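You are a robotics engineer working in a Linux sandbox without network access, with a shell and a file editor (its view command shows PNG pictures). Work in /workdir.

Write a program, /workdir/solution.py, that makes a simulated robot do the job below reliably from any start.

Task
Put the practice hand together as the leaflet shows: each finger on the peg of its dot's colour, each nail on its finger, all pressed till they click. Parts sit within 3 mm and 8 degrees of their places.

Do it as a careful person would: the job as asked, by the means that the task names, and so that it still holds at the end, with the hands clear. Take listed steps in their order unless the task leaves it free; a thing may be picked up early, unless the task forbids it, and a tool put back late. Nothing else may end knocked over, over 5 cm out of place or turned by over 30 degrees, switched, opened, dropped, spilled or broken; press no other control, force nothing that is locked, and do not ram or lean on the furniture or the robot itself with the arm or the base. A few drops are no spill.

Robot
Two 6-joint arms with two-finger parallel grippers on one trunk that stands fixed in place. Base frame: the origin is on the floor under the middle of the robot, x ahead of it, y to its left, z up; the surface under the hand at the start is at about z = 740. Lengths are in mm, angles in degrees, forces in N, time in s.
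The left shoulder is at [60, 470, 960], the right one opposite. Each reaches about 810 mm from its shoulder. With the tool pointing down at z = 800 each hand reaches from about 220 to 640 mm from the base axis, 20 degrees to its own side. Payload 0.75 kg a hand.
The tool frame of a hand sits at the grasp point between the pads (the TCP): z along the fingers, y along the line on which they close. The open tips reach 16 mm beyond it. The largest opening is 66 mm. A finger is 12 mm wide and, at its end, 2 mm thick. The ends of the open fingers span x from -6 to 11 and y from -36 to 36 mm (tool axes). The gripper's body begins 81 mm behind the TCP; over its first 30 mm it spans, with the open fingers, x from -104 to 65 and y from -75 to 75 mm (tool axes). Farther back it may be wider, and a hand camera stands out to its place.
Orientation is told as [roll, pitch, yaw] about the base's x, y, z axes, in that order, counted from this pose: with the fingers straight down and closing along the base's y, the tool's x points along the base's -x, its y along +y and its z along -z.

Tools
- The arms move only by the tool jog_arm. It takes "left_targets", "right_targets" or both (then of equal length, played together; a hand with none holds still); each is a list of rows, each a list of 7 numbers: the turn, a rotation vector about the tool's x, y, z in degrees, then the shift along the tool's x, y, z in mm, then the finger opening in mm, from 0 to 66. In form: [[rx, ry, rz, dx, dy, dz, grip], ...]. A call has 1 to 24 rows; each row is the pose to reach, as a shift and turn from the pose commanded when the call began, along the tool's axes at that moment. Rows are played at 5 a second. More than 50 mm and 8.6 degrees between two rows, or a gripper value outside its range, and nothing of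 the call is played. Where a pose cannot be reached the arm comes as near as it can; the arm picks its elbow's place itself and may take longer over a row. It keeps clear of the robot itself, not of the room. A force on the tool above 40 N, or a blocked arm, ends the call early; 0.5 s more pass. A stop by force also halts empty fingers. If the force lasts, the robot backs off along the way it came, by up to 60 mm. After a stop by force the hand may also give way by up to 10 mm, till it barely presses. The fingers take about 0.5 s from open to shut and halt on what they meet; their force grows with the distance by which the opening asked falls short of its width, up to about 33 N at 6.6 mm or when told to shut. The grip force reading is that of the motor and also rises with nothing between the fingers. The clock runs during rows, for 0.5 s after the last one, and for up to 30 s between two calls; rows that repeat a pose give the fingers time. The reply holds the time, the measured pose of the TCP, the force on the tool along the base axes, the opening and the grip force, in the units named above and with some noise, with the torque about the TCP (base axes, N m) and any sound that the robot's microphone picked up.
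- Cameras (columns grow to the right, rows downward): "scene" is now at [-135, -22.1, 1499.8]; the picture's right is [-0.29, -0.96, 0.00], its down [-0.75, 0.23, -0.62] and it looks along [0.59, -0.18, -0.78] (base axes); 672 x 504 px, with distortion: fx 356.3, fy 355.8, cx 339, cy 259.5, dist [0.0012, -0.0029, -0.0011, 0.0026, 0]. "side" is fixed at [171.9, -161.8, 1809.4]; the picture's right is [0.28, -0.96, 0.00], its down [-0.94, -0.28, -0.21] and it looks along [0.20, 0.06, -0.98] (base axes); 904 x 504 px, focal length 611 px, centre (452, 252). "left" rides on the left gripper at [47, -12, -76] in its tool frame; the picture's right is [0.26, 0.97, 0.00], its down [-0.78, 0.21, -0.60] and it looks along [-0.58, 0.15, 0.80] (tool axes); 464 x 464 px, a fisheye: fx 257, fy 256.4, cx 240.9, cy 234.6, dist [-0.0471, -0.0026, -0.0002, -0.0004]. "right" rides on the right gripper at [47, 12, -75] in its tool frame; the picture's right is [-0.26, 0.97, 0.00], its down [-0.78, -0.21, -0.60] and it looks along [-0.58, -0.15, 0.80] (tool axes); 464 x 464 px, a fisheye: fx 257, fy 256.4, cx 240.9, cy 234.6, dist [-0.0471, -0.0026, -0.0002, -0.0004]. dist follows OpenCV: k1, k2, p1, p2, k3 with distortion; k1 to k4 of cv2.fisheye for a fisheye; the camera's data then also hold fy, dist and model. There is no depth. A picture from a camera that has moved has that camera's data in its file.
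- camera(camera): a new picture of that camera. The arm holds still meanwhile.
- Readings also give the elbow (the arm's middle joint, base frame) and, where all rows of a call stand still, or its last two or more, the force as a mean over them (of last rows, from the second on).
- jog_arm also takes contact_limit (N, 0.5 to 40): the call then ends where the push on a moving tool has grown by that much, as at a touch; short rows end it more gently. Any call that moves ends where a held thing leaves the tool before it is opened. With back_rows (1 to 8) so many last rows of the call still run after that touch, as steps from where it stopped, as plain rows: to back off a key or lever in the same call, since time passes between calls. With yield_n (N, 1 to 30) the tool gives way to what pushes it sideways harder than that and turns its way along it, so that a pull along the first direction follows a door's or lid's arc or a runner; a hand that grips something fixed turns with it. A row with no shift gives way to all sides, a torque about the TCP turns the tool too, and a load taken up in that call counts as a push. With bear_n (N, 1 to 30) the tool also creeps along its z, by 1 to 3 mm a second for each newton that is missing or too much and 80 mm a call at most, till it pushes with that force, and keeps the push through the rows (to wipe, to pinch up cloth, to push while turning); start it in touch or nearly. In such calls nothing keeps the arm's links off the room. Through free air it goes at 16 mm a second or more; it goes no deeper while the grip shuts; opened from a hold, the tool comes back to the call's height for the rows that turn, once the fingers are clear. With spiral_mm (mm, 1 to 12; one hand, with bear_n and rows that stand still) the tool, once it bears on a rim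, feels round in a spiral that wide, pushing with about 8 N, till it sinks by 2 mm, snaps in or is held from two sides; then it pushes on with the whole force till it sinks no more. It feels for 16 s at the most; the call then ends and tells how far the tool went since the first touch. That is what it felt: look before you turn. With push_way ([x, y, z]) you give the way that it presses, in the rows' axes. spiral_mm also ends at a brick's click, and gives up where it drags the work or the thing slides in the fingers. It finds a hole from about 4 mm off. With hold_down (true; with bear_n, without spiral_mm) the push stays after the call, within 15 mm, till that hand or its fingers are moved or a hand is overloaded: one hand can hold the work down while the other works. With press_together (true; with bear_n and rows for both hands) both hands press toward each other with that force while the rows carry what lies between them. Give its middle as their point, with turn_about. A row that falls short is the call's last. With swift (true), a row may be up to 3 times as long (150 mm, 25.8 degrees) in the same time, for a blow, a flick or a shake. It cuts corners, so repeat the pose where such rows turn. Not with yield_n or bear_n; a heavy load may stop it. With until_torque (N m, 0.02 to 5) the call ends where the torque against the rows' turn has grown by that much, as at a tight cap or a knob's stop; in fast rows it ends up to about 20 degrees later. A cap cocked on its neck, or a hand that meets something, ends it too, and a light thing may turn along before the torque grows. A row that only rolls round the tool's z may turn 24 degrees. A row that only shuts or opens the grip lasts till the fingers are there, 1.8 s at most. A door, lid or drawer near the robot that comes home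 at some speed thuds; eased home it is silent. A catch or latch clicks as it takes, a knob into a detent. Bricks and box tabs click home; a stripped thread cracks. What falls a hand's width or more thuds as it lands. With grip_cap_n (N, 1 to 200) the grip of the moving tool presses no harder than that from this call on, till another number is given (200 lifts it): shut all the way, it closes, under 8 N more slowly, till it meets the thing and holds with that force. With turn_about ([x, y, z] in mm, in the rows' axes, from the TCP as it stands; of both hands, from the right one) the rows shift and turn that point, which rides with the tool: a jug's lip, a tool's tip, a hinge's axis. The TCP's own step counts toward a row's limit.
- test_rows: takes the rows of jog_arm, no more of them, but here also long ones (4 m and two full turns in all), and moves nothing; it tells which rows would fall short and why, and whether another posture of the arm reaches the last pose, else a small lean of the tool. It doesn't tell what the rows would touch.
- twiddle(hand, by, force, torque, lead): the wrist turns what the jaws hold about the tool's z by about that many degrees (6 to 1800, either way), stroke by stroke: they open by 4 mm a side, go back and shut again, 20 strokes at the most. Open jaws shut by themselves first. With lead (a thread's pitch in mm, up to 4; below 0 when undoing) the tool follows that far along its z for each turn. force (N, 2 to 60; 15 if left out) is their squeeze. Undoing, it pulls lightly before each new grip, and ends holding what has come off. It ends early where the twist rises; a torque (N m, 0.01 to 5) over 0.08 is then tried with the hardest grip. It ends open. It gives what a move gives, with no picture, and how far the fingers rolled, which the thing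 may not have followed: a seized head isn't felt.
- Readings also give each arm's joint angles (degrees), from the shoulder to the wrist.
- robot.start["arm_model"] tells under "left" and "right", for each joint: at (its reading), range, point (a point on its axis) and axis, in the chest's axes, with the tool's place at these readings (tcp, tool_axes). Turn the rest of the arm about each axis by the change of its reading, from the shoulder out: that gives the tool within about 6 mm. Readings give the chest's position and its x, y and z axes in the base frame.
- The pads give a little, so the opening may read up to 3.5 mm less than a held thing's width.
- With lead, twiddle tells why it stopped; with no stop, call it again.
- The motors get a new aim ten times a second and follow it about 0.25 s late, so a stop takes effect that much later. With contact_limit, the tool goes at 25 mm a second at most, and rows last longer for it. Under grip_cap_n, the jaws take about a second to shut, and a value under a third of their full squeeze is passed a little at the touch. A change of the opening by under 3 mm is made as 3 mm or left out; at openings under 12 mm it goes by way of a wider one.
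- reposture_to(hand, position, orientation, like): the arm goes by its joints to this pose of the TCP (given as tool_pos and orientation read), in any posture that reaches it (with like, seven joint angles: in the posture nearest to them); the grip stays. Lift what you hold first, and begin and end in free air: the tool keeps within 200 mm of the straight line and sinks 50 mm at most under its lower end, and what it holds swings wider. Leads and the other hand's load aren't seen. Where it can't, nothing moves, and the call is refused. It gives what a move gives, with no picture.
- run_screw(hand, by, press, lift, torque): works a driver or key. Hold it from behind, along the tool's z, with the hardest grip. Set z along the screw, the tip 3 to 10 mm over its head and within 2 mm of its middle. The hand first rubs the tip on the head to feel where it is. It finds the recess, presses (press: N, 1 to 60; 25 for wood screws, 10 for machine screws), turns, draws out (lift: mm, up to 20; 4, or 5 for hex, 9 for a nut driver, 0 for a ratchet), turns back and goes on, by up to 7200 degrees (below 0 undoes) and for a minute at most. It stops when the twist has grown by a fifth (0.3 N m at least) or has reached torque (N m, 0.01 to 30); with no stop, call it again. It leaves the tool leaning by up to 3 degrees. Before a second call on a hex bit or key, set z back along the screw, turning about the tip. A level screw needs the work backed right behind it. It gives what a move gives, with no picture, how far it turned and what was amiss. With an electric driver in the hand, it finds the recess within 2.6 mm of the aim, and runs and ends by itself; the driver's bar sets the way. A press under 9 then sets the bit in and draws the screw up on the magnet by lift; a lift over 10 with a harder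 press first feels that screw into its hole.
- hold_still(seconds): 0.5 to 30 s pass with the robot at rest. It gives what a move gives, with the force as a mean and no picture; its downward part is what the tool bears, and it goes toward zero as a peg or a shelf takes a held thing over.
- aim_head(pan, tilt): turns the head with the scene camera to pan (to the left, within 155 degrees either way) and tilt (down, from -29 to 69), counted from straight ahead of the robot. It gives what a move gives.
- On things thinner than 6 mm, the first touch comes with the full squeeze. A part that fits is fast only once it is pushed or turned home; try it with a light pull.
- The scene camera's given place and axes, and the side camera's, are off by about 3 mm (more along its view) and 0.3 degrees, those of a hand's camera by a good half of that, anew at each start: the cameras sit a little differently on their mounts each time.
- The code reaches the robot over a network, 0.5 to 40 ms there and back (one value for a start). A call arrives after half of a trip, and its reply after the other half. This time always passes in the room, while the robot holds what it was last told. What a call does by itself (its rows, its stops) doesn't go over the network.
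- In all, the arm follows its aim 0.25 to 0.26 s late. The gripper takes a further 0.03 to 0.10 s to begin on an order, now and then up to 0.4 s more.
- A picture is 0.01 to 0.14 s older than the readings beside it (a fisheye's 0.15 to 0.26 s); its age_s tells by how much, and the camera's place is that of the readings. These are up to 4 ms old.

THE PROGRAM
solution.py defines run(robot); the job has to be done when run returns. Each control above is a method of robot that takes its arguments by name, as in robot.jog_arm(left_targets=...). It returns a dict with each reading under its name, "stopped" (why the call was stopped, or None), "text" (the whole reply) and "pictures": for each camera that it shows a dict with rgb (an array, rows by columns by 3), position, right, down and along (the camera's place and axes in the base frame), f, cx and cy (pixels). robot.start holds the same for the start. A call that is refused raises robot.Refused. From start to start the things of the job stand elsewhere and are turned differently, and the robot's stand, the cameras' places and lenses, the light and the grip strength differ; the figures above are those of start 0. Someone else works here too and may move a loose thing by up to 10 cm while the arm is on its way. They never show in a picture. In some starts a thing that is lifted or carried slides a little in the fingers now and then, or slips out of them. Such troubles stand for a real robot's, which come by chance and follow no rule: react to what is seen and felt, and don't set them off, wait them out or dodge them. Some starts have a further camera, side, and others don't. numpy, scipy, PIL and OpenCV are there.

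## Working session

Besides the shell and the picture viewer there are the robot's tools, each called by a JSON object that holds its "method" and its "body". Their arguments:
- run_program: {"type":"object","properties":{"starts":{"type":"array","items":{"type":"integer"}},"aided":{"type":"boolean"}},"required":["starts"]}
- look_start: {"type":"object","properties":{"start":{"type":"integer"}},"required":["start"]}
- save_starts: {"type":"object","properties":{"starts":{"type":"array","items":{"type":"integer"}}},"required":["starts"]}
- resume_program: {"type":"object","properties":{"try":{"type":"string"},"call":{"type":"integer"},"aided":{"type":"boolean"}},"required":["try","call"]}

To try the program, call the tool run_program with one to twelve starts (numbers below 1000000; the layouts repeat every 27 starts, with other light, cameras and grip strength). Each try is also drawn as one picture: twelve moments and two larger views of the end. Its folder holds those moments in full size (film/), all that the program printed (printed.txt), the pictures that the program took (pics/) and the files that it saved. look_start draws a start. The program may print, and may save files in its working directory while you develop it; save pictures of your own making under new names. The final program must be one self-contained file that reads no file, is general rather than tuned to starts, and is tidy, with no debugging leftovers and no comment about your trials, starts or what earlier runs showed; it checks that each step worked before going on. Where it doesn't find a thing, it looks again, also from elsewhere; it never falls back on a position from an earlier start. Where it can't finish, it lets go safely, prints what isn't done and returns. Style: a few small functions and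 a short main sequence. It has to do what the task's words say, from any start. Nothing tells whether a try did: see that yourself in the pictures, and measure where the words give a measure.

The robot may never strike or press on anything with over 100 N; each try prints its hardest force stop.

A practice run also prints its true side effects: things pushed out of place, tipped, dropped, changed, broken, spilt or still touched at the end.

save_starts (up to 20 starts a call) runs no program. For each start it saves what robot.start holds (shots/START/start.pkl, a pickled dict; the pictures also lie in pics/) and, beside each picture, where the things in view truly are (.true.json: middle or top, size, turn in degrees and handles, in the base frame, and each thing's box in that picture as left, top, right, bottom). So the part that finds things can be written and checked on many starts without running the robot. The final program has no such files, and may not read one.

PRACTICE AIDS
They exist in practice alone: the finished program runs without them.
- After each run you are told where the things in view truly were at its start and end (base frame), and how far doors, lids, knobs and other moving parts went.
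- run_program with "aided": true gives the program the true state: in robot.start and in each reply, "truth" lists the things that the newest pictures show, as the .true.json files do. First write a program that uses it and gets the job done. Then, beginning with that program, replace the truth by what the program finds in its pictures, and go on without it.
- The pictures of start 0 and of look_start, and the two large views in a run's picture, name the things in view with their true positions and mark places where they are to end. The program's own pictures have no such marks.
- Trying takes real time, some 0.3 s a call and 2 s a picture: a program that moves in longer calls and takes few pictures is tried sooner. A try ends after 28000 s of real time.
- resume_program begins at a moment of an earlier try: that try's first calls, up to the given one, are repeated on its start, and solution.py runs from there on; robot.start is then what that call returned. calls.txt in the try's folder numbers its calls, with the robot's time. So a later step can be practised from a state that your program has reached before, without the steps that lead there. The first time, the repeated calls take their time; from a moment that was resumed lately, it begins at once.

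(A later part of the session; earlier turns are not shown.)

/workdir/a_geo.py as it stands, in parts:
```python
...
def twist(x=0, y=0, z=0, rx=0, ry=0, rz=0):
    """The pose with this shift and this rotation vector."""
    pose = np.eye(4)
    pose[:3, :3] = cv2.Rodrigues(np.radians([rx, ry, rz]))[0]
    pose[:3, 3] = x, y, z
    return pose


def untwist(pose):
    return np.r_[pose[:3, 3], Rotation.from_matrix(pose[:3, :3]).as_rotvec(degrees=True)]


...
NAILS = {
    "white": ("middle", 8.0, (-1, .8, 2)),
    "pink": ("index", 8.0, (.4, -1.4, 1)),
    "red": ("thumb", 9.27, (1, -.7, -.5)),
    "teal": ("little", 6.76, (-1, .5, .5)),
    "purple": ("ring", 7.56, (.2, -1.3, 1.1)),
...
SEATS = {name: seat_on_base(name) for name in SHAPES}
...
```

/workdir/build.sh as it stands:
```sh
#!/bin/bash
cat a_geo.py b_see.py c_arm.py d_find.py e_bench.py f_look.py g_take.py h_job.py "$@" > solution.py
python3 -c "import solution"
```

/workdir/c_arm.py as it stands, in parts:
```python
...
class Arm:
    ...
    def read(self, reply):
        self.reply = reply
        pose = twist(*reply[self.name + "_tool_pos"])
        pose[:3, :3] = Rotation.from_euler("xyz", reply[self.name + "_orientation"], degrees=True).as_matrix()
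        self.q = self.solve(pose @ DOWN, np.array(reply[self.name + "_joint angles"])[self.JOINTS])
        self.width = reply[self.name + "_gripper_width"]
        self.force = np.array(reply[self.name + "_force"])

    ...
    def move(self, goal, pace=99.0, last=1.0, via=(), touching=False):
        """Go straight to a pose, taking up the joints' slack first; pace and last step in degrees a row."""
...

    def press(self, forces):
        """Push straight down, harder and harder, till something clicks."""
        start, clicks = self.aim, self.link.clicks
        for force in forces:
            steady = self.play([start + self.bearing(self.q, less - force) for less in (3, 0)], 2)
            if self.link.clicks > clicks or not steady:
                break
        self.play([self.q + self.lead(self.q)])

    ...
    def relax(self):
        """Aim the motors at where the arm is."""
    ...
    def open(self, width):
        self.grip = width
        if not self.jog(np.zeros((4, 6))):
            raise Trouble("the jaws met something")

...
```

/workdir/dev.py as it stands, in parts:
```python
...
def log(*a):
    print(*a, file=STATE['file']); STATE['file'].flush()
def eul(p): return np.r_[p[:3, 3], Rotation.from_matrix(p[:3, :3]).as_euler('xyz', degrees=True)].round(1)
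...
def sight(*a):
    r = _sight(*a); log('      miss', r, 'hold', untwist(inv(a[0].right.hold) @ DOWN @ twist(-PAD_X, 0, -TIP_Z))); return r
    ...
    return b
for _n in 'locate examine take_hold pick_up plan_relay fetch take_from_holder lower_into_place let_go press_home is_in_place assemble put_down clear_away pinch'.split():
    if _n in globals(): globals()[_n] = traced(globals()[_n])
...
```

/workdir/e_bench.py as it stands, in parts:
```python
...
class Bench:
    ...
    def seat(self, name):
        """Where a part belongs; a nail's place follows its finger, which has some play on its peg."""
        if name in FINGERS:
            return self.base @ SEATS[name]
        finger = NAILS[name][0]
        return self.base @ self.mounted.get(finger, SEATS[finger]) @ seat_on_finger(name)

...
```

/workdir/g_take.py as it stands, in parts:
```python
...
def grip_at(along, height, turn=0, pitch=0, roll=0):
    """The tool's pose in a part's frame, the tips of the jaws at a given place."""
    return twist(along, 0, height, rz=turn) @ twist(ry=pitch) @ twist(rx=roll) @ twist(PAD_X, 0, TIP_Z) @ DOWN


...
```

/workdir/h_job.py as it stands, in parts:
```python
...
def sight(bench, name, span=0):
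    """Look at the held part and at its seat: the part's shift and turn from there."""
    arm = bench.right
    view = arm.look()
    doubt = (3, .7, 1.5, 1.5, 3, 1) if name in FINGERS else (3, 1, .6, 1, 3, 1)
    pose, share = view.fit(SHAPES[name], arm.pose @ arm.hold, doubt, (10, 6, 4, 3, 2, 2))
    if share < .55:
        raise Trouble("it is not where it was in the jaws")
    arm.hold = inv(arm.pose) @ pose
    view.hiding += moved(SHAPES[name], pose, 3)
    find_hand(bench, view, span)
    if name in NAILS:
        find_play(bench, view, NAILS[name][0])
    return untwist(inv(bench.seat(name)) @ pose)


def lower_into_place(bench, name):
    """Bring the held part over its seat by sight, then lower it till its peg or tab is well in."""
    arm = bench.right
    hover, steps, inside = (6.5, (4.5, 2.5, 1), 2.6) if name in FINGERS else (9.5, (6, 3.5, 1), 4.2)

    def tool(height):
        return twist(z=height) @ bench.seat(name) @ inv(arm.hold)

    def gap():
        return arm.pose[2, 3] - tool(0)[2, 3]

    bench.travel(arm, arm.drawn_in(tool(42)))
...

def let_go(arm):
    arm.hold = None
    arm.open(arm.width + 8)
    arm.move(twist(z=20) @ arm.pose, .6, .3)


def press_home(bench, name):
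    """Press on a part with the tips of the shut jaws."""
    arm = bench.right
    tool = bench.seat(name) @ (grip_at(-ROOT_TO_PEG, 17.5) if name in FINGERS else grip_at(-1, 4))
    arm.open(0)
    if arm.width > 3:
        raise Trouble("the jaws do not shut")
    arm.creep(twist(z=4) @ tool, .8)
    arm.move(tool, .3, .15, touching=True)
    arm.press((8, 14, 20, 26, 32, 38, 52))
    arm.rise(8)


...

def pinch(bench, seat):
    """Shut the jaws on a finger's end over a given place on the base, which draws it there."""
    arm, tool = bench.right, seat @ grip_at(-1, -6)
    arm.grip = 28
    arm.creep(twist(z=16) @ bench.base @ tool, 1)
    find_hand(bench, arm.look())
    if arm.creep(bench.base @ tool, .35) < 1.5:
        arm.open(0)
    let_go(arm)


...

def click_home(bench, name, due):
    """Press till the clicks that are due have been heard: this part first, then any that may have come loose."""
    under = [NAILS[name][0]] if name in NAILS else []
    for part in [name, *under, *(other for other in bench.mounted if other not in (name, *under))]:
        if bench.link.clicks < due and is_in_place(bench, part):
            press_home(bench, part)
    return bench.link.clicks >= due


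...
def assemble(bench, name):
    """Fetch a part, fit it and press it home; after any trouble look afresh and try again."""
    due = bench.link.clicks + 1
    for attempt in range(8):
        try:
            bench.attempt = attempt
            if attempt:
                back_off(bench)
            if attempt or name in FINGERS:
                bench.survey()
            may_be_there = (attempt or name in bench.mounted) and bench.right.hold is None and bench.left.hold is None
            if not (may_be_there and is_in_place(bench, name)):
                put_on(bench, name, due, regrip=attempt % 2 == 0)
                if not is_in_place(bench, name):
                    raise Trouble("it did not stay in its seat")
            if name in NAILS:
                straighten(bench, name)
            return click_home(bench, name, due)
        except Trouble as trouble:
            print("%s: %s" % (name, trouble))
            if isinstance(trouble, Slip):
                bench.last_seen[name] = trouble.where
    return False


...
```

```bash
cd /workdir && cat a_geo.py b_see.py; cat ev.sh lg.sh v19.py v20.py
```

```text
"""Put the practice hand together: five fingers on their pegs, then five nails.

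The head's camera finds things roughly; their exact poses come from fitting
their outlines to the hand cameras' pictures. The right hand fits every part.
A part that is out of its reach, or does not lie face up, is first laid down
anew. A part counts as done when it is seen in its seat and has been heard to
click. Poses are 4 x 4 matrices, lengths mm, angles degrees, forces N.
"""
import collections
import contextlib
import functools
import itertools

import cv2
import numpy as np
from numpy.linalg import inv, norm
from scipy.optimize import least_squares
from scipy.spatial.transform import Rotation

TABLE = 740.0
PLATE = 14.0  # the top of the base's plate, over the table
PAD_X, TIP_Z = 3.3, 16.3  # the middle of the jaws' tips, in the tool frame
STRETCH = 585  # the farthest that a wrist works from its shoulder
UP = np.array([0, 0, 1.0])
DOWN = np.diag([-1.0, 1.0, -1.0, 1.0])  # the tool, pointing straight down


class Trouble(Exception):
    """A step did not work."""


class Slip(Trouble):
    """A held part was lost over a point of the table."""

    def __init__(self, where):
        super().__init__("it slipped out of the jaws")
        self.where = where


# ---------------------------------------------------------------- geometry

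def twist(x=0, y=0, z=0, rx=0, ry=0, rz=0):
    """The pose with this shift and this rotation vector."""
    pose = np.eye(4)
    pose[:3, :3] = cv2.Rodrigues(np.radians([rx, ry, rz]))[0]
    pose[:3, 3] = x, y, z
    return pose


def untwist(pose):
    return np.r_[pose[:3, 3], Rotation.from_matrix(pose[:3, :3]).as_rotvec(degrees=True)]


def place(pose, points):
    """Points carried by a pose, or by each of a stack of poses."""
    origin = pose[:3, 3] if pose.ndim == 2 else pose[:, None, :3, 3]
    return np.asarray(points, float) @ pose[..., :3, :3].swapaxes(-1, -2) + origin


def frame(axes, origin):
    pose = np.eye(4)
    u, _, v = np.linalg.svd(np.array(axes, float).T)
    pose[:3, :3], pose[:3, 3] = u @ v, origin
    return pose


def level(pose):
    return twist(*pose[:3, 3], rz=heading(pose))


def unit(v):
    return v / np.maximum(norm(v, axis=-1, keepdims=True), 1e-12)


def heading(pose):
    return np.degrees(np.arctan2(pose[1, 0], pose[0, 0]))


def tilt(pose):
    return np.degrees(np.arccos(np.clip(pose[2, 2], -1, 1)))


def bank(pose):
    """How far a thing is rolled about its length."""
    return np.degrees(np.arctan2(pose[2, 1], pose[2, 2]))


def wrap(angle):
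    return (angle + 180) % 360 - 180


def first(row):
    return row[0]


# ------------------------------------------------------------------ shapes

GREY, SKIN = np.ones(3) / 3, np.array([1, 0, -1.0])

# each of red, green and blue over their mean
COLOURS = {"white": (1.03, 1, .97), "yellow": (1.55, 1.22, .22), "green": (.62, 1.53, .85), "blue": (.5, .85, 1.65),
           "orange": (1.85, .82, .33), "pink": (1.36, .72, .91), "red": (1.93, .47, .59), "teal": (.33, 1.3, 1.36),
           "purple": (1, .6, 1.4), "skin": (1.3, .95, .74), "shade": (1.51, .92, .57)}
# length, half widths (root, nail bed, tip), seat on the plate (x, y, turn), peg colour, dot colour, its contrast
FINGERS = {
    "thumb": (63.0, (10.37, 9.46, 9.08), (31.0, 54.85, -58.4), GREY, "white", (-.7, 0, 1)),
    "index": (76.8, (9.07, 8.16, 7.67), (-16.33, 24.3, -20.2), (.5, .5, -1), "yellow", (0, .7, -1)),
    "middle": (88.7, (9.11, 8.22, 7.69), (-21.18, 1.7, -3.8), (-.7, 1, -.3), "green", (-1, .6, 0)),
    "ring": (81.9, (8.84, 8.0, 7.47), (-19.42, -21.4, 11.9), (-1, 0, 1), "blue", (-1, 0, .7)),
    "little": (66.8, (7.94, 7.25, 6.57), (-11.57, -43.05, 28.1), (1, -.4, -.6), "orange", (.7, -.6, -.6)),
}
# its finger, half width, contrast
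NAILS = {
    "white": ("middle", 8.0, (-1, .8, 2)),
    "pink": ("index", 8.0, (.4, -1.4, 1)),
    "red": ("thumb", 9.27, (1, -.7, -.5)),
    "teal": ("little", 6.76, (-1, .5, .5)),
    "purple": ("ring", 7.56, (.2, -1.3, 1.1)),
}
ROOT_TO_PEG, TIP_TO_SLOT, BED, TAB = 14.45, 12.1, 11.57, 6.3
DOT, NAIL_TOP = (-10.6, 0, 17.0), (-6, 0, 4)


class Piece:
    """A convex body, or a flat mark that faces one way.

    Its edge is sought where `colour` falls off; it hides pieces of no higher layer.
    """

    def __init__(self, corners, colour=None, layer=1.0, face=(0, 0, 0)):
        self.corners = np.vstack(corners).astype(float)
        self.colour = None if colour is None else np.array(colour, np.float32)
        self.layer, self.face = layer, np.array(face)

    def moved(self, pose, lift=0):
        return Piece([place(pose, self.corners)], self.colour, self.layer + lift, pose[:3, :3] @ self.face)

    def shows_to(self, eye):
        return not self.face.any() or unit(eye - self.corners[0]) @ self.face > .25


def at_height(outline, z):
    return np.c_[outline, np.full(len(outline), z)]


def across(x, section):
    """An outline in y and z, set at a given x."""
    return np.c_[np.zeros(len(section)) + x, section]


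def oblong(a, b, z, radius=0):
    """A level rectangle with half sides a and b and rounded corners."""
    t = np.linspace(0, np.pi / 2, 6 if radius else 1)
    corner = np.c_[a - radius + radius * np.cos(t), b - radius + radius * np.sin(t)]
    return at_height(np.vstack([corner * s for s in itertools.product((1, -1), repeat=2)]), z)


def oval(a, b, power=2):
    """An outline with half axes a and b; the higher the power, the squarer."""
    t = np.arange(32) * np.pi / 16
    circle = np.c_[np.cos(t), np.sin(t)]
    return np.sign(circle) * np.abs(circle) ** (2 / power) * (a, b)


def seat_on_base(name):
    if name in NAILS:
        return seat_on_base(NAILS[name][0]) @ seat_on_finger(name)
    x, y, turn = FINGERS[name][2]
    return twist(x, y, .9, rz=turn)


def seat_on_finger(name):
    return twist(TIP_TO_SLOT - FINGERS[NAILS[name][0]][0] - .45, 0, BED + .2)


def base_shape():
    """Origin: the middle of the plate's top; x towards the wrist."""
    palm = []
    # the palm's cross-sections: middle, half axes, and how they skew and bow along x
    for x, y, z, a, b, skew, bow in [
            (-19.2, -6.5, 7.8, 39.1, 5.1, 1.1, 9.8), (-9.8, -8.7, 8.0, 42.1, 13.5, 2.5, 2.6),
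            (-7.8, -8.9, 8.1, 42.4, 17.2, 2.6, 3.6), (16.0, -8.2, 8.9, 44.7, 19.7, -1.0, -2.1),
            (40.4, -8.1, 10.1, 43.8, 21.1, 0.0, -4.9), (67.1, -6.7, 12.0, 39.5, 21.2, -1.5, -2.5),
            (91.1, -4.1, 14.1, 28.1, 20.4, 1.0, -0.3)]:
        u, v = oval(1, b, 3.36).T
        palm.append(np.c_[x - skew * u + bow * u * u, y + a * u, np.maximum(z + v, 0)])
    wrist = oval(29.0, 19.2, 2.62) + (-4.2, 17.5)
    stump = [place(twist(x, y, z, rz=turn), across(0, oval(a, b, 3.53))) for x, y, z, a, b, turn in
             [(32.9, 53.5, 8.8, 10.5, 8.3, -58), (52.7, 19.3, 13.8, 21.9, 11.2, -46.3)]]
    pegs = [Piece([oblong(10.43, 2.42, -.9), oblong(10.43, 2.42, 7)], FINGERS[name][3])
            .moved(seat_on_base(name) @ twist(-ROOT_TO_PEG)) for name in FINGERS]
    return moved([Piece([oblong(125, 125, 0, 17.8), oblong(125, 125, -12, 17.8)], -GREY, 0),
                  Piece(palm, SKIN), Piece(stump, SKIN), Piece([across(75, wrist), across(116, wrist)], SKIN),
                  Piece([across(116, wrist * 1.04), across(124, wrist * 1.04)])], np.diag([.991] * 3 + [1])) + pegs


def finger_shape(name):
    """Origin: under the root; the tip lies towards -x."""
    length, (root, bed, tip), *_, dot = FINGERS[name]
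    t = np.linspace(-np.pi / 2, np.pi / 2, 13)

    def ring(x, a, height, inset=0):
        return across(x, oval(a - inset, height / 2 - inset, 3.36) + (0, height / 2))

    def plan(k, z):
        end = np.c_[-length + tip * (.954 - (k - .046) * np.cos(t)), tip * k * np.sin(t)]
        return at_height(np.vstack([end, [(22 - length, bed * k), (22 - length, -bed * k)]]), z)

    return [Piece([ring(0, root, 17.68, 1.2), ring(-1.5, root, 17.68), ring(19.5 - length, bed, 15.1)], SKIN),
            Piece([plan(.6, 0), plan(.9, 1.5), plan(1, 5), plan(1, BED - 1.44), plan(.915, BED)], SKIN),
            Piece([at_height(oval(4.07, 4.07), 0) + DOT], dot, 1.5, UP),
            Piece([oblong(3.62, 1.73, BED) + (TIP_TO_SLOT - length, 0, 0)], -GREY, 1.5, UP),
            Piece([oblong(11, 3.05, 0) - (15.3, 0, 0)], -GREY, 1.5, -UP)]


def nail_shape(name):
    """Origin: on the underside at the tab; x towards the finger's root."""
    _, half, colour = NAILS[name]
    shell = []
    # cross-sections: place, share of the full width, height
    for x, w, h in [(-19.2, .145, 2.19), (-18.4, .352, 3.35), (-16.1, .627, 4.19), (-11.6, .889, 4.17),
                    (-5.7, .997, 4.07), (.35, 1, 3.95), (5.35, .888, 3.48), (7.3, .676, 3.23), (8.1, .455, 1.96)]:
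        shell += [across(x, oval(w * half, h - 1.54, 1.86)[:17] + (0, 1.54)), [(x, w * half, 0), (x, -w * half, 0)]]
    return [Piece(shell, colour)]


def jaw_shape(width, colour=None):
    """Both jaws, in the tool frame."""
    jaw = np.array([(-1.8, 0, 16.3), (8.4, .1, 16.3), (0, 2, 16.3), (8, 2.6, 16.3), (16.7, 10.3, -19),
                    (17.8, 23.8, -32.8), (-26.9, 7.1, -52.6), (1.4, 50.6, -60.7), (29.2, 23.1, -48.9),
                    (16.3, 44.6, -49.3), (-12.4, 8.4, -76.9), (1.6, 30.7, -77.1), (16.1, 38.4, -64.5),
                    (15.9, 10.4, -33.1)]) + (0, width / 2, 0)
    return [Piece([part * (1, side, 1)], colour, 9) for side in (1, -1) for part in (jaw[:8], jaw[6:])]


@functools.lru_cache(99)
def gripper_points(opening):
    """Points all over the outside of the gripper and the wrist, in the tool frame."""
    jaws = [piece.corners for piece in jaw_shape(opening)[::2]]
    edges = [np.vstack(jaw[:4, None] + share * (jaw[4:] - jaw[:4, None]))
             for jaw in jaws for share in (.08, .17, .3, .6)]
    corners = np.array([(-104, 0), (-104, 45), (-40, 75), (40, 75), (65, 45), (65, 0)])
    body = np.vstack([*np.linspace(corners[:-1], corners[1:], 5, endpoint=False), corners[-1:]])
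    half = np.vstack([at_height(body, -81), at_height(corners, -150), [(60, 24, -63)]])
    return np.vstack([*jaws, *edges, half, half * (1, -1, 1), at_height(oval(50, 50)[::4], -220)])


def moved(shape, pose, lift=0):
    return [piece.moved(pose, lift) for piece in shape]


def corners_of(shape):
    return np.vstack([piece.corners for piece in shape])


def loose_shape(name):
    """A part off its seat; a nail then shows its tab."""
    if name in FINGERS:
        return SHAPES[name]
    tab = [oblong(3.5, 1.6, 0), oblong(3.5, 1.6, -TAB)]
    shell = moved(SHAPES[name], np.diag([1.013] * 3 + [1]))
    return shell + [Piece(tab, GREY), Piece(tab, -shell[0].colour, 1.5, -UP)]


def lying(name, roll=0, pitch=0):
    """A part's pose over the middle of the spot that it lies on."""
    pose, corners = twist(ry=pitch) @ twist(rx=roll), corners_of(SHAPES[name])
    middle = place(pose, (corners.min(0) + corners.max(0)) / 2)
    return twist(*-middle[:2], -place(pose, corners_of(loose_shape(name)))[:, 2].min()) @ pose


def rests(name):
    """The ways that a part can come to lie; it can be fitted from the first."""
    if name in FINGERS:
        return [lying(name, roll) for roll in (0, 45, -45, 90, -90)] + [lying(name, 180, -4)]
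    lean = np.degrees(np.arctan2(TAB, NAILS[name][1] - 1.6))
    return [lying(name, *way) for way in ((0, -22), (lean, -6), (-lean, -6), (90, 0), (-90, 0), (180, 0))]


def holder_shape(rack):
    """The strip with its posts and the nails that are on them. Origin: on the middle post."""
    shape = [Piece([oblong(23.7, 104.6, -18.8)], GREY, 0), Piece([oblong(3, 110, -19) - (24, 0, 0)], None, 0)]
    for name, post in zip(rack, POSTS):
        top = nail_shape(name) if name else [Piece([oblong(3.6, 1.7, 0)], -GREY)]
        shape += moved([Piece([oblong(6, 4, -19), oblong(6, 4, 0)], None, .5)] + top, post)
    return shape


BASE = base_shape()
SHAPES = {**{name: finger_shape(name) for name in FINGERS}, **{name: nail_shape(name) for name in NAILS}}
SEATS = {name: seat_on_base(name) for name in SHAPES}
POSTS = [twist(y=y) for y in range(-80, 81, 40)]


# ------------------------------------------------------------------ seeing

def rim(points):
    """The points of a convex body that make up its outline, in order."""
    rays = unit(points)
    axis = unit(rays.mean(0))
    for _ in range(20):
        widest = rays[(rays @ axis).argmin()]
        if widest @ axis > .1:
            break
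        axis = unit(axis + .2 * widest)
    side = unit(np.cross(axis, (.3, .5, .1)))
    flat = points @ np.array([side, np.cross(axis, side)]).T / np.maximum(points @ axis, 1e-3)[:, None]
    return points[cv2.convexHull(flat.astype(np.float32), returnPoints=False)[:, 0]]


def cone(outline):
    """Inward normals of the planes through the camera and an outline's sides."""
    normals = unit(np.cross(outline, np.roll(outline, -1, 0)))
    return normals * np.sign((normals @ outline.mean(0)).sum())


class View:
    """A picture, the pose of its camera, and what is known to stand in its way."""

    def __init__(self, picture):
        self.pose = frame([picture[k] for k in ("right", "down", "along")], picture["position"])
        self.focal = np.array([picture["f"], picture.get("fy", picture["f"])])
        self.centre = np.array([picture["cx"], picture["cy"]])
        self.dist = np.array(picture.get("dist", np.zeros(5)), float)
        self.fisheye = picture.get("model") == "fisheye"
        self.hiding = []
        image = picture["rgb"].astype(np.float32)
        image *= 135 / max(30, np.percentile(image[::4, ::4].mean(2), 88))
        some = image[::4, ::4].reshape(-1, 3)
        light = some.mean(1)
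        grey = some[(light > 45) & (light < 220) & (np.ptp(some, axis=1) < .25 * light)]
        self.image = image / np.median(grey / grey.mean(1, keepdims=True), 0) if len(grey) > 50 else image

    def project(self, points):
        """Pixels of points given in the camera's frame."""
        k = self.dist
        if self.fisheye:
            r = norm(points[..., :2], axis=-1, keepdims=True) + 1e-12
            t = np.arctan2(r, points[..., 2:])
            flat = points[..., :2] / r * t * np.polyval([*k[3::-1], 1], t * t)
        else:
            flat = points[..., :2] / points[..., 2:]
            r = (flat * flat).sum(-1, keepdims=True)
            flat = flat * (np.polyval([k[4], k[1], k[0], 1], r) + 2 * flat @ k[[3, 2], None]) + r * k[[3, 2]]
        return flat * self.focal + self.centre

    def pixels(self, points):
        return self.project(place(inv(self.pose), points))

    def look_up(self, pixels, image=None):
        image = self.image if image is None else image
        return cv2.remap(image, pixels.astype(np.float32), None, cv2.INTER_LINEAR)

    def colours(self, point):
        """How far the colour at a point is from each of those that are known."""
        rgb = np.median(self.look_up(self.pixels(point + at_height(oval(1.5, 1.5), 0))[None])[0], 0) + 1
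        return {name: norm(rgb / rgb.mean() - colour) for name, colour in COLOURS.items()}

    def covers(self, shape, points, margin=0):
        """Which of these points lie within a shape's outline."""
        camera, covered = inv(self.pose), np.zeros(len(points), bool)
        for piece in moved(shape, camera):
            covered |= (place(camera, points) @ cone(rim(piece.corners)).T).min(1) > -margin
        return covered

    def shows(self, colour, point):
        """Whether a point is in plain view and has this colour."""
        distances = self.colours(point)
        return not self.covers(self.hiding, [point])[0] and min(distances, key=distances.get) == colour

    def in_sight(self, points, pixels):
        size = self.image.shape[1::-1]
        ahead = unit(points)[..., 2] > (.5 if self.fisheye else .1)
        return ahead & (pixels > 4).all(-1) & (pixels < np.subtract(size, 5)).all(-1)

    def outline(self, shape, pose, gap=3.0):
        """Unhidden points on a shape's outline: own coordinates, pixels, outward normals, colours."""
        camera, eye = inv(self.pose), place(inv(pose), self.pose[:3, 3])
        shape = [piece for piece in shape if piece.shows_to(eye)]
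        pieces = moved(shape, camera @ pose) + moved(self.hiding, camera)
        rims = [rim(piece.corners) for piece in pieces]
        cones = [cone(corners) for corners in rims]
        found = [(np.zeros((0, 3)), np.zeros((0, 2)), np.zeros((0, 2)), np.zeros((0, 3)))]
        for k, piece in enumerate(shape):
            if piece.colour is None:
                continue
            a, b = rims[k], np.roll(rims[k], -1, 0)
            arcs = np.arccos(np.clip((unit(a) * unit(b)).sum(1), -1, 1))
            ends = np.cumsum(arcs)
            count = max(8, int(ends[-1] * self.focal[0] / gap))
            along = (np.arange(count) + .5) * ends[-1] / count
            side = np.searchsorted(ends, along)
            left = ends[side] - along
            near_a = np.sin(left) / norm(a[side], axis=1)
            near_b = np.sin(arcs[side] - left) / norm(b[side], axis=1)
            points = a[side] + (near_b / (near_a + near_b))[:, None] * (b - a)[side]
            rays, inward = unit(points), cones[k][side]
            pixels = self.project(points)
            normals = unit(self.project(rays + 1e-3 * np.cross(inward, rays)) - pixels)[:, ::-1] * (1, -1)
            normals *= np.sign(((self.project(rays - 1e-3 * inward) - pixels) * normals).sum(1))[:, None]
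            seen = self.in_sight(points, pixels)
            for m, other in enumerate(pieces):
                if m != k and other.layer >= piece.layer:
                    seen &= (rays @ cones[m].T).min(1) < -(4 if other.layer > 8 else 2) / self.focal[0]
            found.append((place(inv(camera @ pose), points[seen]), pixels[seen], normals[seen],
                          np.tile(piece.colour, (seen.sum(), 1))))
        return [np.vstack(column) for column in zip(*found)]

    def edges(self, pixels, normals, colours, reach):
        """How far out along each normal the nearest clear edge lies, and whether there is one."""
        steps = np.arange(-reach - 1, reach + 1.01, .5)
        line = pixels[:, None] + steps[:, None] * normals[:, None]
        sideways = normals[:, None, ::-1] * (-1, 1)
        value = (sum(self.look_up(line + k * sideways) for k in (-1, 0, 1)) * colours[:, None]).sum(2) / 3
        fall, steps = (value[:, :-4] + value[:, 1:-3] - value[:, 3:-1] - value[:, 4:]) / 3, steps[2:-2]
        rows = np.arange(len(fall))
        best = np.clip((fall * np.exp(-.5 * (steps / reach) ** 2)).argmax(1), 1, len(steps) - 2)
        for _ in range(2):
            best = np.clip(best + fall[rows[:, None], best[:, None] + (-1, 0, 1)].argmax(1) - 1, 1, len(steps) - 2)
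        before, peak, after = (fall[rows, best + k] for k in (-1, 0, 1))
        finer = np.clip(.5 * (before - after) / np.minimum(before - 2 * peak + after, -1e-6), -1, 1)
        return steps[best] + .5 * finer, (peak >= np.maximum(before, after)) & (peak > 5)

    def fit(self, shape, guess, doubt, reaches=(6, 4, 3, 2, 2)):
        """The pose that lays a shape's outline on the picture, and the share of the outline that agrees.

        `doubt` tells how far the guess may be off along and about each axis, `reaches` how many pixels
        from the outline edges are sought in each round.
        """
        pose, camera, firmness = guess, inv(self.pose), np.diag(1 / np.square(doubt))
        nudges = [twist(*row) for row in np.eye(6) * .01]
        for reach in reaches:
            points, pixels, normals, colours = self.outline(shape, pose)
            if len(points) < 12:
                return guess, 0.0
            offsets, clear = self.edges(pixels, normals, colours, reach)

            def misses(trial):
                return (((self.project(place(camera @ trial, points)) - pixels) * normals).sum(1) - offsets)[clear]

            for round_ in range(4):
                miss = misses(pose)
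                slope = np.array([misses(pose @ nudge) - miss for nudge in nudges]) / .01
                weighted = slope / (1 + (miss / max(.4, reach / (3 + 2 * round_))) ** 2)
                pull = weighted @ miss + firmness @ untwist(inv(guess) @ pose)
                pose = pose @ twist(*-np.linalg.solve(weighted @ slope.T + firmness, pull))
        return pose, (np.abs(misses(pose)) < 1).sum() / len(points)

    def agreement(self, shape, pose):
        """For each point of a shape's outline, how closely it lies on an edge."""
        _, pixels, normals, colours = self.outline(shape, pose, 1.5)
        if len(pixels) < 24:
            return np.zeros(1)
        offsets, clear = self.edges(pixels, normals, colours, 2)
        return np.exp(-(offsets / .45) ** 2) * clear

    def search(self, shape, guess, span, turns=(0,), step=1.5):
        """The best of a grid of level poses round a guess."""
        grid = np.arange(-span, span + .1, step)
        shifts = at_height(np.array(list(itertools.product(grid, grid))), 0)
        soft = cv2.GaussianBlur(self.image, (0, 0), 1.5)
        middle = corners_of(shape).mean(0)
        best = (-np.inf, guess)
        for turn in turns:
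            pose = guess @ twist(*middle, rz=turn) @ twist(*-middle)
            points, _, normals, colours = self.outline(shape, pose, 7)
            if len(points):
                pixels = self.pixels(place(pose, points + shifts[:, None]))
                fall = self.look_up(pixels - 2.5 * normals, soft) - self.look_up(pixels + 2.5 * normals, soft)
                score = np.clip((fall * colours).sum(2), -10, 25).sum(1) / (len(points) + 10)
                if score.max() > best[0]:
                    best = score.max(), pose @ twist(*shifts[score.argmax()])
        return best[1]


#!/bin/bash
for d in "$@"; do echo == $d; grep -E "^DROP|^RESULT|TROUBLE|   plan |   at |   width|Traceback|Error|-> |force" $d/log.txt | uniq | python3 -c "
import sys,re
for l in sys.stdin:
    l=l.rstrip(); n=[float(x) for x in re.findall(r'-?\d+\.?\d*(?:e[-+]\d+)?',l)]
    if l.startswith('   at [') : print('  at %.0f,%.0f,%.0f bank %.0f pitch %.0f yaw %.0f'%tuple(n[:6]), '| true tilt %.0f'%n[-1] if len(n)>6 else '', end='')
    elif l.startswith('   plan'): print(' | %s c%.1f tool %.0f,%.0f open %.0f rel %.0f,%.0f lie %.0f,%.0f z%.1f bank %.0f'%(l.split()[1][0],n[0],n[4],n[5],n[7],n[11],n[12],n[14],n[15],n[16],n[17]), end='')
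    elif l.startswith('   width'): print(' | w %.1f'%n[0])
    else: print(l[:130])
"; done
#!/bin/bash
# usage: lg.sh rundir from-part [to-part]
awk -v a="assemble $2 " -v b="assemble ${3:-zzz} " 'index($0,a)==1{p=1} index($0,b)==1{p=0} p' $1/log.txt | cut -c1-${W:-150}
import glob,re,sys,numpy as np
for d in sorted(sum((glob.glob(f'runs/{k}_*') for k in sys.argv[1:]),[])):
    part=None; ev=[]; rows={}
    for l in open(d+'/log.txt'):
        if l.startswith('assemble'): part=l.split()[1]; rows[part]=[]
        if part is None: continue
        if "['feel'" in l: rows[part].append('feel'+re.search(r'touch: (\[.*?\])',l).group(1).replace(' ','') if 'touch:' in l else 'feel')
        if 'heard' in l: rows[part].append('+'.join(re.findall('snap|pop',l)))
        if l.startswith(('let_go','press_home')): rows[part].append(l.split()[0])
        m=re.search(r'find_play other (\S+) n\d+ \[(.*)\]',l)
        if m and float(m.group(1))>.55:
            v=float(m.group(2).split()[-1])
            if abs(v)>.45: rows[part].append('<%.1f>'%v)
    for p,r in rows.items():
        t=[float(x[1:-1]) for x in r if x.startswith('<')]
        if t and np.abs(np.cumsum(t)).max()>.9: print(d[5:],p,' '.join(r))
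import glob,re,sys,numpy as np,collections
R=collections.defaultdict(list)
for d in sorted(sum((glob.glob(f'runs/{k}_*') for k in sys.argv[1:]),[])):
    kind=None;n=0
    for l in open(d+'/log.txt'):
        if l.startswith('lower_into_place'): kind='none '+('nail' if l.split()[1] in 'white pink red teal purple' else 'finger'); n=0
        if "['feel'" in l and 'touch' in l: kind='stopped' if 'stopped' in l else 'ended'; n=0
        m=re.search(r'mv (let_go|rise) r miss \[(.*?)\].*short \[(.*?)\]',l)
        if m and kind: R[kind].append([float(x) for x in (m.group(2)+' '+m.group(3)).split()]); kind=None
for k,v in R.items(): v=np.array(v); print(k,len(v),v.mean(0).round(2),v.std(0).round(2))
```

```bash
cd /workdir && cat z9.py; python3 v19.py 046 047 048; cat ed.py
```

```text
_straighten = straighten
def straighten(bench, nail):
    side = 3 * (-1) ** bench.random.integers(2)
    log('RESULT turning', nail, side)
    pinch(bench, SEATS[nail] @ twist(y=side))
    if not is_in_place(bench, nail): raise Trouble('lost in test')
    _straighten(bench, nail)
046_start2000 white feel[0.2,-2.9,-5.1] <1.8> let_go press_home snap
046_start2002 white feel[-2.2,2.0,-6.2] pop <-1.9> let_go snap press_home snap
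046_start2002 red <-0.6> <0.7> <-0.5> feel[0.3,0.3,0.0] <-0.7> <-1.1> <0.7> <-0.8> feel[-2.1,1.7,-4.3] <1.0> <0.8> <0.5> feel[-2.2,1.7,-5.2] let_go press_home snap
046_start2005 white feel[-0.7,-3.2,-5.6] pop <1.4> let_go snap press_home snap
046_start2006 middle let_go press_home snap <-1.2>
046_start2006 red <1.1> feel[-2.3,-1.7,-5.7] pop <1.4> let_go snap press_home snap
046_start2007 red <1.0> <-1.2> <1.1> let_go press_home pop snap snap <-1.2>
046_start2008 red feel[-0.8,-0.4,-5.5] <-1.5> let_go press_home snap
046_start2011 red <-0.8> <1.1> <-1.3> <0.9> let_go press_home snap
047_start2000 white feel[-3.8,2.1,0.1] feel[-2.9,-5.3,-5.9] pop <2.2> let_go snap press_home snap
047_start2000 red <-0.6> <1.0> <-0.5> feel[1.8,1.7,-0.1] feel[-1.8,-1.3,-5.9] pop <-0.9> let_go snap press_home snap
047_start2007 red <1.1> <-1.2> <0.6> feel[-2.3,0.5,-5.9] let_go press_home snap
047_start2013 little let_go press_home snap <-1.0>
047_start2013 red <0.8> <-1.1> <0.7> <-0.8> pop snap <-0.6> let_go press_home snap
047_start2015 red <-0.6> <0.6> feel[0.6,0.0,1.6] <-1.0> let_go press_home snap pop snap <-0.6>
047_start2016 pink feel[-0.1,3.9,-6.0] <-2.0> let_go press_home snap <2.6>
047_start2017 pink feel[0.0,-1.5,-5.5] <1.4> let_go press_home snap pop snap
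047_start2018 pink pop <1.0> let_go snap press_home snap
047_start2019 red feel[1.0,1.3,-0.1] <-1.1> <0.8> feel[-2.1,-2.1,-4.0] <1.9> let_go press_home pop snap snap
048_start2020 red <0.8> <-0.7> <0.8> let_go press_home snap
048_start2021 red <-0.5> <1.1> <-1.1> let_go press_home snap <-1.6>
048_start2023 red <-1.2> <1.0> pop let_go press_home snap press_home snap
048_start2024 pink feel[-1.5,-4.0,-5.8] pop <2.1> let_go snap press_home snap
048_start2025 white feel[0.3,1.9,0.0] <-1.0> let_go press_home snap
048_start2025 red <1.1> <-1.1> <0.6> pop snap <1.9> <-0.9> feel[-1.2,-0.5,-5.1] let_go press_home snap
048_start2027 red <-0.6> <0.6> <0.6> feel[1.6,2.4,-0.2] pop snap <1.2> feel[-1.3,-1.8,-4.8] let_go press_home snap
048_start2027 teal <-0.5> <-0.6> feel[-1.1,0.1,-5.7] <0.7> let_go press_home snap
048_start2028 red <-0.7> pop feel[0.3,1.4,-0.3] snap <-0.7> <-0.6> let_go press_home snap
048_start2029 index let_go press_home snap <1.0>
import pickle, numpy as np, glob, sys
np.set_printoptions(precision=2, suppress=True, linewidth=200)
for j in range(6):
    print('joint', j)
    for f in sorted(glob.glob('runs/%s_*/edges.pkl'%sys.argv[1])):
        d = pickle.load(open(f,'rb'))
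        out=[]
        for r in sorted(set(e[0] for e in d)):
            up = np.mean([e[3][j] for e in d if e[0]==r and e[1]>0]); dn = np.mean([e[3][j] for e in d if e[0]==r and e[1]<0])
            out.append(((up+dn)/2,(up-dn)/2))
        out=np.array(out); print('  lead', out[:,0], 'slack', out[:,1])
print([ (e[0], e[5][2,1:3].round(2), e[2].round(0)) for e in d[::4]])
```

```bash
cd /workdir && mkdir -p old/v9 && cp a_geo.py b_see.py c_arm.py d_find.py e_bench.py f_look.py g_take.py h_job.py old/v9/ && python3 - <<'E'
import re
s=open('c_arm.py').read()
s=s.replace('''    def press(self, forces):
        """Push straight down, harder and harder, till something clicks."""
        start, clicks = self.aim, self.link.clicks
''','''    def press(self, forces, due=np.inf):
        """Push straight down, harder and harder, till the count of clicks that is due is reached."""
        start = self.aim
''').replace("if self.link.clicks > clicks or not steady:","if self.link.clicks >= due or not steady:")
open('c_arm.py','w').write(s)
s=open('h_job.py').read()
a=s.index('def pinch('); b=s.index('def click_home(')
s=s[:a]+s[b:]
s=s.replace('''            if name in NAILS:
                straighten(bench, name)
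            return click_home''','''            return click_home''')
s=s.replace('''    arm = bench.right
    tool = bench.seat(name) @ (grip_at(-ROOT''','''    arm, due = bench.right, bench.link.clicks + 1
    tool = bench.seat(name) @ (grip_at(-ROOT''').replace("arm.press((8, 14, 20, 26, 32, 38, 52))","arm.press((8, 14, 20, 26, 32, 38, 52), due)")
s=s.replace('''def let_go(arm):''','''def straighten(bench, nail):
    """With a nail's tab in the slot, draw its finger back if that has turned on its peg."""
    for _ in range(3):
        askew = (bench.base @ SEATS[nail] - bench.seat(nail))[:2, 3]
        if norm(askew) > 1.2:
            bench.right.move(twist(*askew) @ bench.right.pose, .3, .15, touching=True)
            sight(bench, nail)


def let_go(arm):''')
s=s.replace('''    lower_into_place(bench, name)
    let_go(bench.right)''','''    lower_into_place(bench, name)
    if name in NAILS:
        straighten(bench, name)
    let_go(bench.right)''')
open('h_job.py','w').write(s)
s=open('dev.py').read()
s=s.replace("clear_away pinch'","clear_away straighten'")
open('dev.py','w').write(s)
E
cat > z9.py <<'E'

_straighten = straighten
def straighten(bench, nail):
    side = 4 * (-1) ** bench.random.integers(2)
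    def state(tag): log('RESULT', nail, tag, 'askew', untwist(inv(SEATS[nail]) @ inv(bench.base) @ bench.seat(nail))[[1, 5]], 'base', eul(bench.base)[[0, 1, 5]], 'clicks', bench.link.clicks, 'F', bench.right.force)
    state('before')
    for _ in range(2):
        d = (bench.base @ SEATS[nail] @ twist(y=side) - bench.seat(nail))[:2, 3]
        if norm(d) > 1.5:
            bench.right.move(twist(*d) @ bench.right.pose, .3, .15, touching=True)
            sight(bench, nail)
    bench.right.relax()
    sight(bench, nail)
    state('dragged %d' % side)
    _straighten(bench, nail)
    state('after')
E
./build.sh dev.py z9.py; diff old/v9/h_job.py h_job.py
```

```text
53a54,62
> def straighten(bench, nail):
>     """With a nail's tab in the slot, draw its finger back if that has turned on its peg."""
>     for _ in range(3):
>         askew = (bench.base @ SEATS[nail] - bench.seat(nail))[:2, 3]
>         if norm(askew) > 1.2:
>             bench.right.move(twist(*askew) @ bench.right.pose, .3, .15, touching=True)
>             sight(bench, nail)
> 
> 
62c71
<     arm = bench.right
---
>     arm, due = bench.right, bench.link.clicks + 1
69c78
<     arm.press((8, 14, 20, 26, 32, 38, 52))
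---
>     arm.press((8, 14, 20, 26, 32, 38, 52), due)
103,122d111
< def pinch(bench, seat):
<     """Shut the jaws on a finger's end over a given place on the base, which draws it there."""
<     arm, tool = bench.right, seat @ grip_at(-1, -6)
<     arm.grip = 28
<     arm.creep(twist(z=16) @ bench.base @ tool, 1)
<     find_hand(bench, arm.look())
<     if arm.creep(bench.base @ tool, .35) < 1.5:
<         arm.open(0)
<     let_go(arm)
< 
< 
< def straighten(bench, nail):
<     """If a nail's finger sits askew on its peg, turn it back."""
<     for _ in range(3):
<         if norm((bench.mounted[nail] - SEATS[nail])[:3, 3]) > 1.4:
<             pinch(bench, SEATS[nail])
<             if not is_in_place(bench, nail):
<                 raise Trouble("it did not stay in its seat")
< 
< 
156a146,147
>     if name in NAILS:
>         straighten(bench, name)
177,178d167
<             if name in NAILS:
<                 straighten(bench, name)
```

{"method": "run_program", "body": {"starts": [2026,2027,2028,2029], "aided": true}}

```text
start 2026: the program ran to its end; ended at 1181 s after 673 calls; force stops 0; side effects: none; picture: runs/050_start2026/film.png
truly, at the start (base frame, mm): practice thumb middle [248.0, 153.0, 748.0], turned -140.0 degrees; red false nail middle [416.0, -537.0, 768.0], turned 4.0 degrees; practice index finger middle [509.0, -42.0, 748.0], turned 111.0 degrees; pink false nail middle [346.0, -441.0, 768.0], turned -34.0 degrees; practice middle finger middle [377.0, 195.0, 748.0], turned -28.0 degrees; white false nail middle [392.0, -506.0, 768.0], turned -50.0 degrees; practice ring finger middle [527.0, 46.0, 748.0], turned 56.0 degrees; purple false nail middle [438.0, -570.0, 768.0], turned -66.0 degrees; practice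 little finger middle [408.0, -17.0, 748.0], turned 29.0 degrees; teal false nail middle [369.0, -472.0, 768.0], turned -82.0 degrees; practice hand base middle [370.0, -250.0, 766.0], turned -90.0 degrees; practice hand leaflet middle [635.0, -373.0, 873.0], turned -97.0 degrees
truly, at the end (base frame, mm): practice thumb middle [386.0, -170.0, 762.0], turned -90.0 degrees; red false nail middle [373.0, -147.0, 764.0], turned -90.0 degrees; practice index finger middle [319.0, -214.0, 762.0], turned -88.0 degrees; pink false nail middle [287.0, -204.0, 764.0], turned -89.0 degrees; practice middle finger middle [306.0, -247.0, 762.0], turned -88.0 degrees; white false nail middle [266.0, -245.0, 764.0], turned -88.0 degrees; practice ring finger middle [312.0, -279.0, 762.0], turned -91.0 degrees; purple false nail middle [276.0, -286.0, 764.0], turned -91.0 degrees; practice little finger middle [331.0, -308.0, 762.0], turned -90.0 degrees; teal false nail middle [305.0, -321.0, 764.0], turned -89.0 degrees; nail holder middle [396.0, -502.0, 755.0], turned -54.0 degrees
all ten parts are in place and have clicked

start 2027: the program ran to its end; ended at 1627 s after 902 calls; force stops 0; side effects: none; picture: runs/050_start2027/film.png
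truly, at the start (base frame, mm): practice thumb middle [639.0, 135.0, 748.0], turned 174.0 degrees; red false nail middle [336.0, -493.0, 768.0], turned -66.0 degrees; practice index finger middle [320.0, 290.0, 748.0], turned 127.0 degrees; pink false nail middle [401.0, -394.0, 768.0], turned -104.0 degrees; practice middle finger middle [327.0, 123.0, 748.0], turned 9.0 degrees; white false nail middle [356.0, -460.0, 768.0], turned -120.0 degrees; practice ring finger middle [506.0, 89.0, 748.0], turned -137.0 degrees; purple false nail middle [312.0, -526.0, 768.0], turned -136.0 degrees; practice little finger middle [408.0, 95.0, 748.0], turned -68.0 degrees; teal false nail middle [380.0, -426.0, 768.0], turned -152.0 degrees; practice hand base middle [470.0, -150.0, 766.0], turned -90.0 degrees
truly, at the end (base frame, mm): practice thumb middle [487.0, -69.0, 762.0], turned -91.0 degrees; red false nail middle [473.0, -47.0, 764.0], turned -91.0 degrees; practice index finger middle [420.0, -113.0, 762.0], turned -90.0 degrees; pink false nail middle [388.0, -101.0, 764.0], turned -92.0 degrees; practice middle finger middle [407.0, -145.0, 762.0], turned -90.0 degrees; white false nail middle [367.0, -143.0, 764.0], turned -90.0 degrees; practice ring finger middle [412.0, -178.0, 762.0], turned -90.0 degrees; purple false nail middle [377.0, -186.0, 764.0], turned -91.0 degrees; practice little finger middle [431.0, -207.0, 762.0], turned -90.0 degrees; teal false nail middle [405.0, -220.0, 764.0], turned -90.0 degrees; nail holder middle [362.0, -463.0, 755.0], turned -124.0 degrees
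index: it is not where it was
middle: it does not come to lie well
all ten parts are in place and have clicked

start 2028: the program ran to its end; ended at 1335 s after 759 calls; force stops 0; side effects: none; picture: runs/050_start2028/film.png
truly, at the start (base frame, mm): practice thumb middle [520.0, -171.0, 748.0], turned -174.0 degrees; red false nail middle [495.0, -726.0, 768.0], turned -27.0 degrees; practice index finger middle [579.0, 144.0, 748.0], turned 145.0 degrees; pink false nail middle [484.0, -607.0, 768.0], turned -65.0 degrees; practice middle finger middle [356.0, 58.0, 748.0], turned -153.0 degrees; white false nail middle [491.0, -687.0, 768.0], turned -81.0 degrees; practice ring finger middle [403.0, -65.0, 748.0], turned 79.0 degrees; purple false nail middle [498.0, -766.0, 768.0], turned -97.0 degrees; practice little finger middle [559.0, -51.0, 748.0], turned 120.0 degrees; teal false nail middle [488.0, -646.0, 768.0], turned -113.0 degrees; practice hand base middle [470.0, -350.0, 766.0], turned -90.0 degrees
truly, at the end (base frame, mm): practice thumb middle [486.0, -270.0, 762.0], turned -91.0 degrees; red false nail middle [473.0, -247.0, 764.0], turned -91.0 degrees; practice index finger middle [420.0, -313.0, 762.0], turned -92.0 degrees; pink false nail middle [388.0, -300.0, 764.0], turned -91.0 degrees; practice middle finger middle [406.0, -346.0, 762.0], turned -89.0 degrees; white false nail middle [366.0, -343.0, 764.0], turned -89.0 degrees; practice ring finger middle [412.0, -379.0, 762.0], turned -90.0 degrees; purple false nail middle [376.0, -386.0, 764.0], turned -90.0 degrees; practice little finger middle [431.0, -408.0, 762.0], turned -90.0 degrees; teal false nail middle [405.0, -421.0,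 764.0], turned -93.0 degrees; nail holder middle [497.0, -687.0, 755.0], turned -85.0 degrees
pink: it slipped out of the jaws
red: it slipped out of the jaws
all ten parts are in place and have clicked

start 2029: the program ran to its end; ended at 1494 s after 807 calls; force stops 0; side effects: none; picture: runs/050_start2029/film.png
truly, at the start (base frame, mm): practice thumb middle [284.0, 144.0, 748.0], turned 180.0 degrees; red false nail middle [282.0, -490.0, 768.0], turned -39.0 degrees; practice index finger middle [477.0, 283.0, 748.0], turned -57.0 degrees; pink false nail middle [295.0, -372.0, 768.0], turned -77.0 degrees; practice middle finger middle [235.0, -100.0, 748.0], turned -153.0 degrees; white false nail middle [285.0, -451.0, 768.0], turned -93.0 degrees; practice ring finger middle [422.0, 98.0, 748.0], turned 115.0 degrees; purple false nail middle [276.0, -530.0, 768.0], turned -109.0 degrees; practice little finger middle [435.0, -21.0, 748.0], turned 99.0 degrees; teal false nail middle [291.0, -410.0, 768.0], turned -125.0 degrees; practice hand base middle [420.0, -200.0, 766.0], turned -90.0 degrees; practice hand leaflet middle [696.0, -95.0, 873.0], turned -100.0 degrees; nail holder middle [291.0, -451.0, 755.0], turned -97.0 degrees
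truly, at the end (base frame, mm): practice thumb middle [436.0, -120.0, 762.0], turned -90.0 degrees; red false nail middle [422.0, -98.0, 764.0], turned -89.0 degrees; practice index finger middle [369.0, -163.0, 762.0], turned -90.0 degrees; pink false nail middle [337.0, -152.0, 764.0], turned -90.0 degrees; practice middle finger middle [356.0, -196.0, 762.0], turned -89.0 degrees; white false nail middle [316.0, -194.0, 764.0], turned -90.0 degrees; practice ring finger middle [362.0, -229.0, 762.0], turned -90.0 degrees; purple false nail middle [326.0, -236.0, 764.0], turned -94.0 degrees; practice little finger middle [381.0, -258.0, 762.0], turned -89.0 degrees; teal false nail middle [355.0, -272.0, 764.0], turned -90.0 degrees; nail holder middle [290.0, -451.0, 755.0], turned -96.0 degrees
red: it slipped out of the jaws
red: it slipped out of the jaws
red: it slipped out of the jaws
all ten parts are in place and have clicked
```

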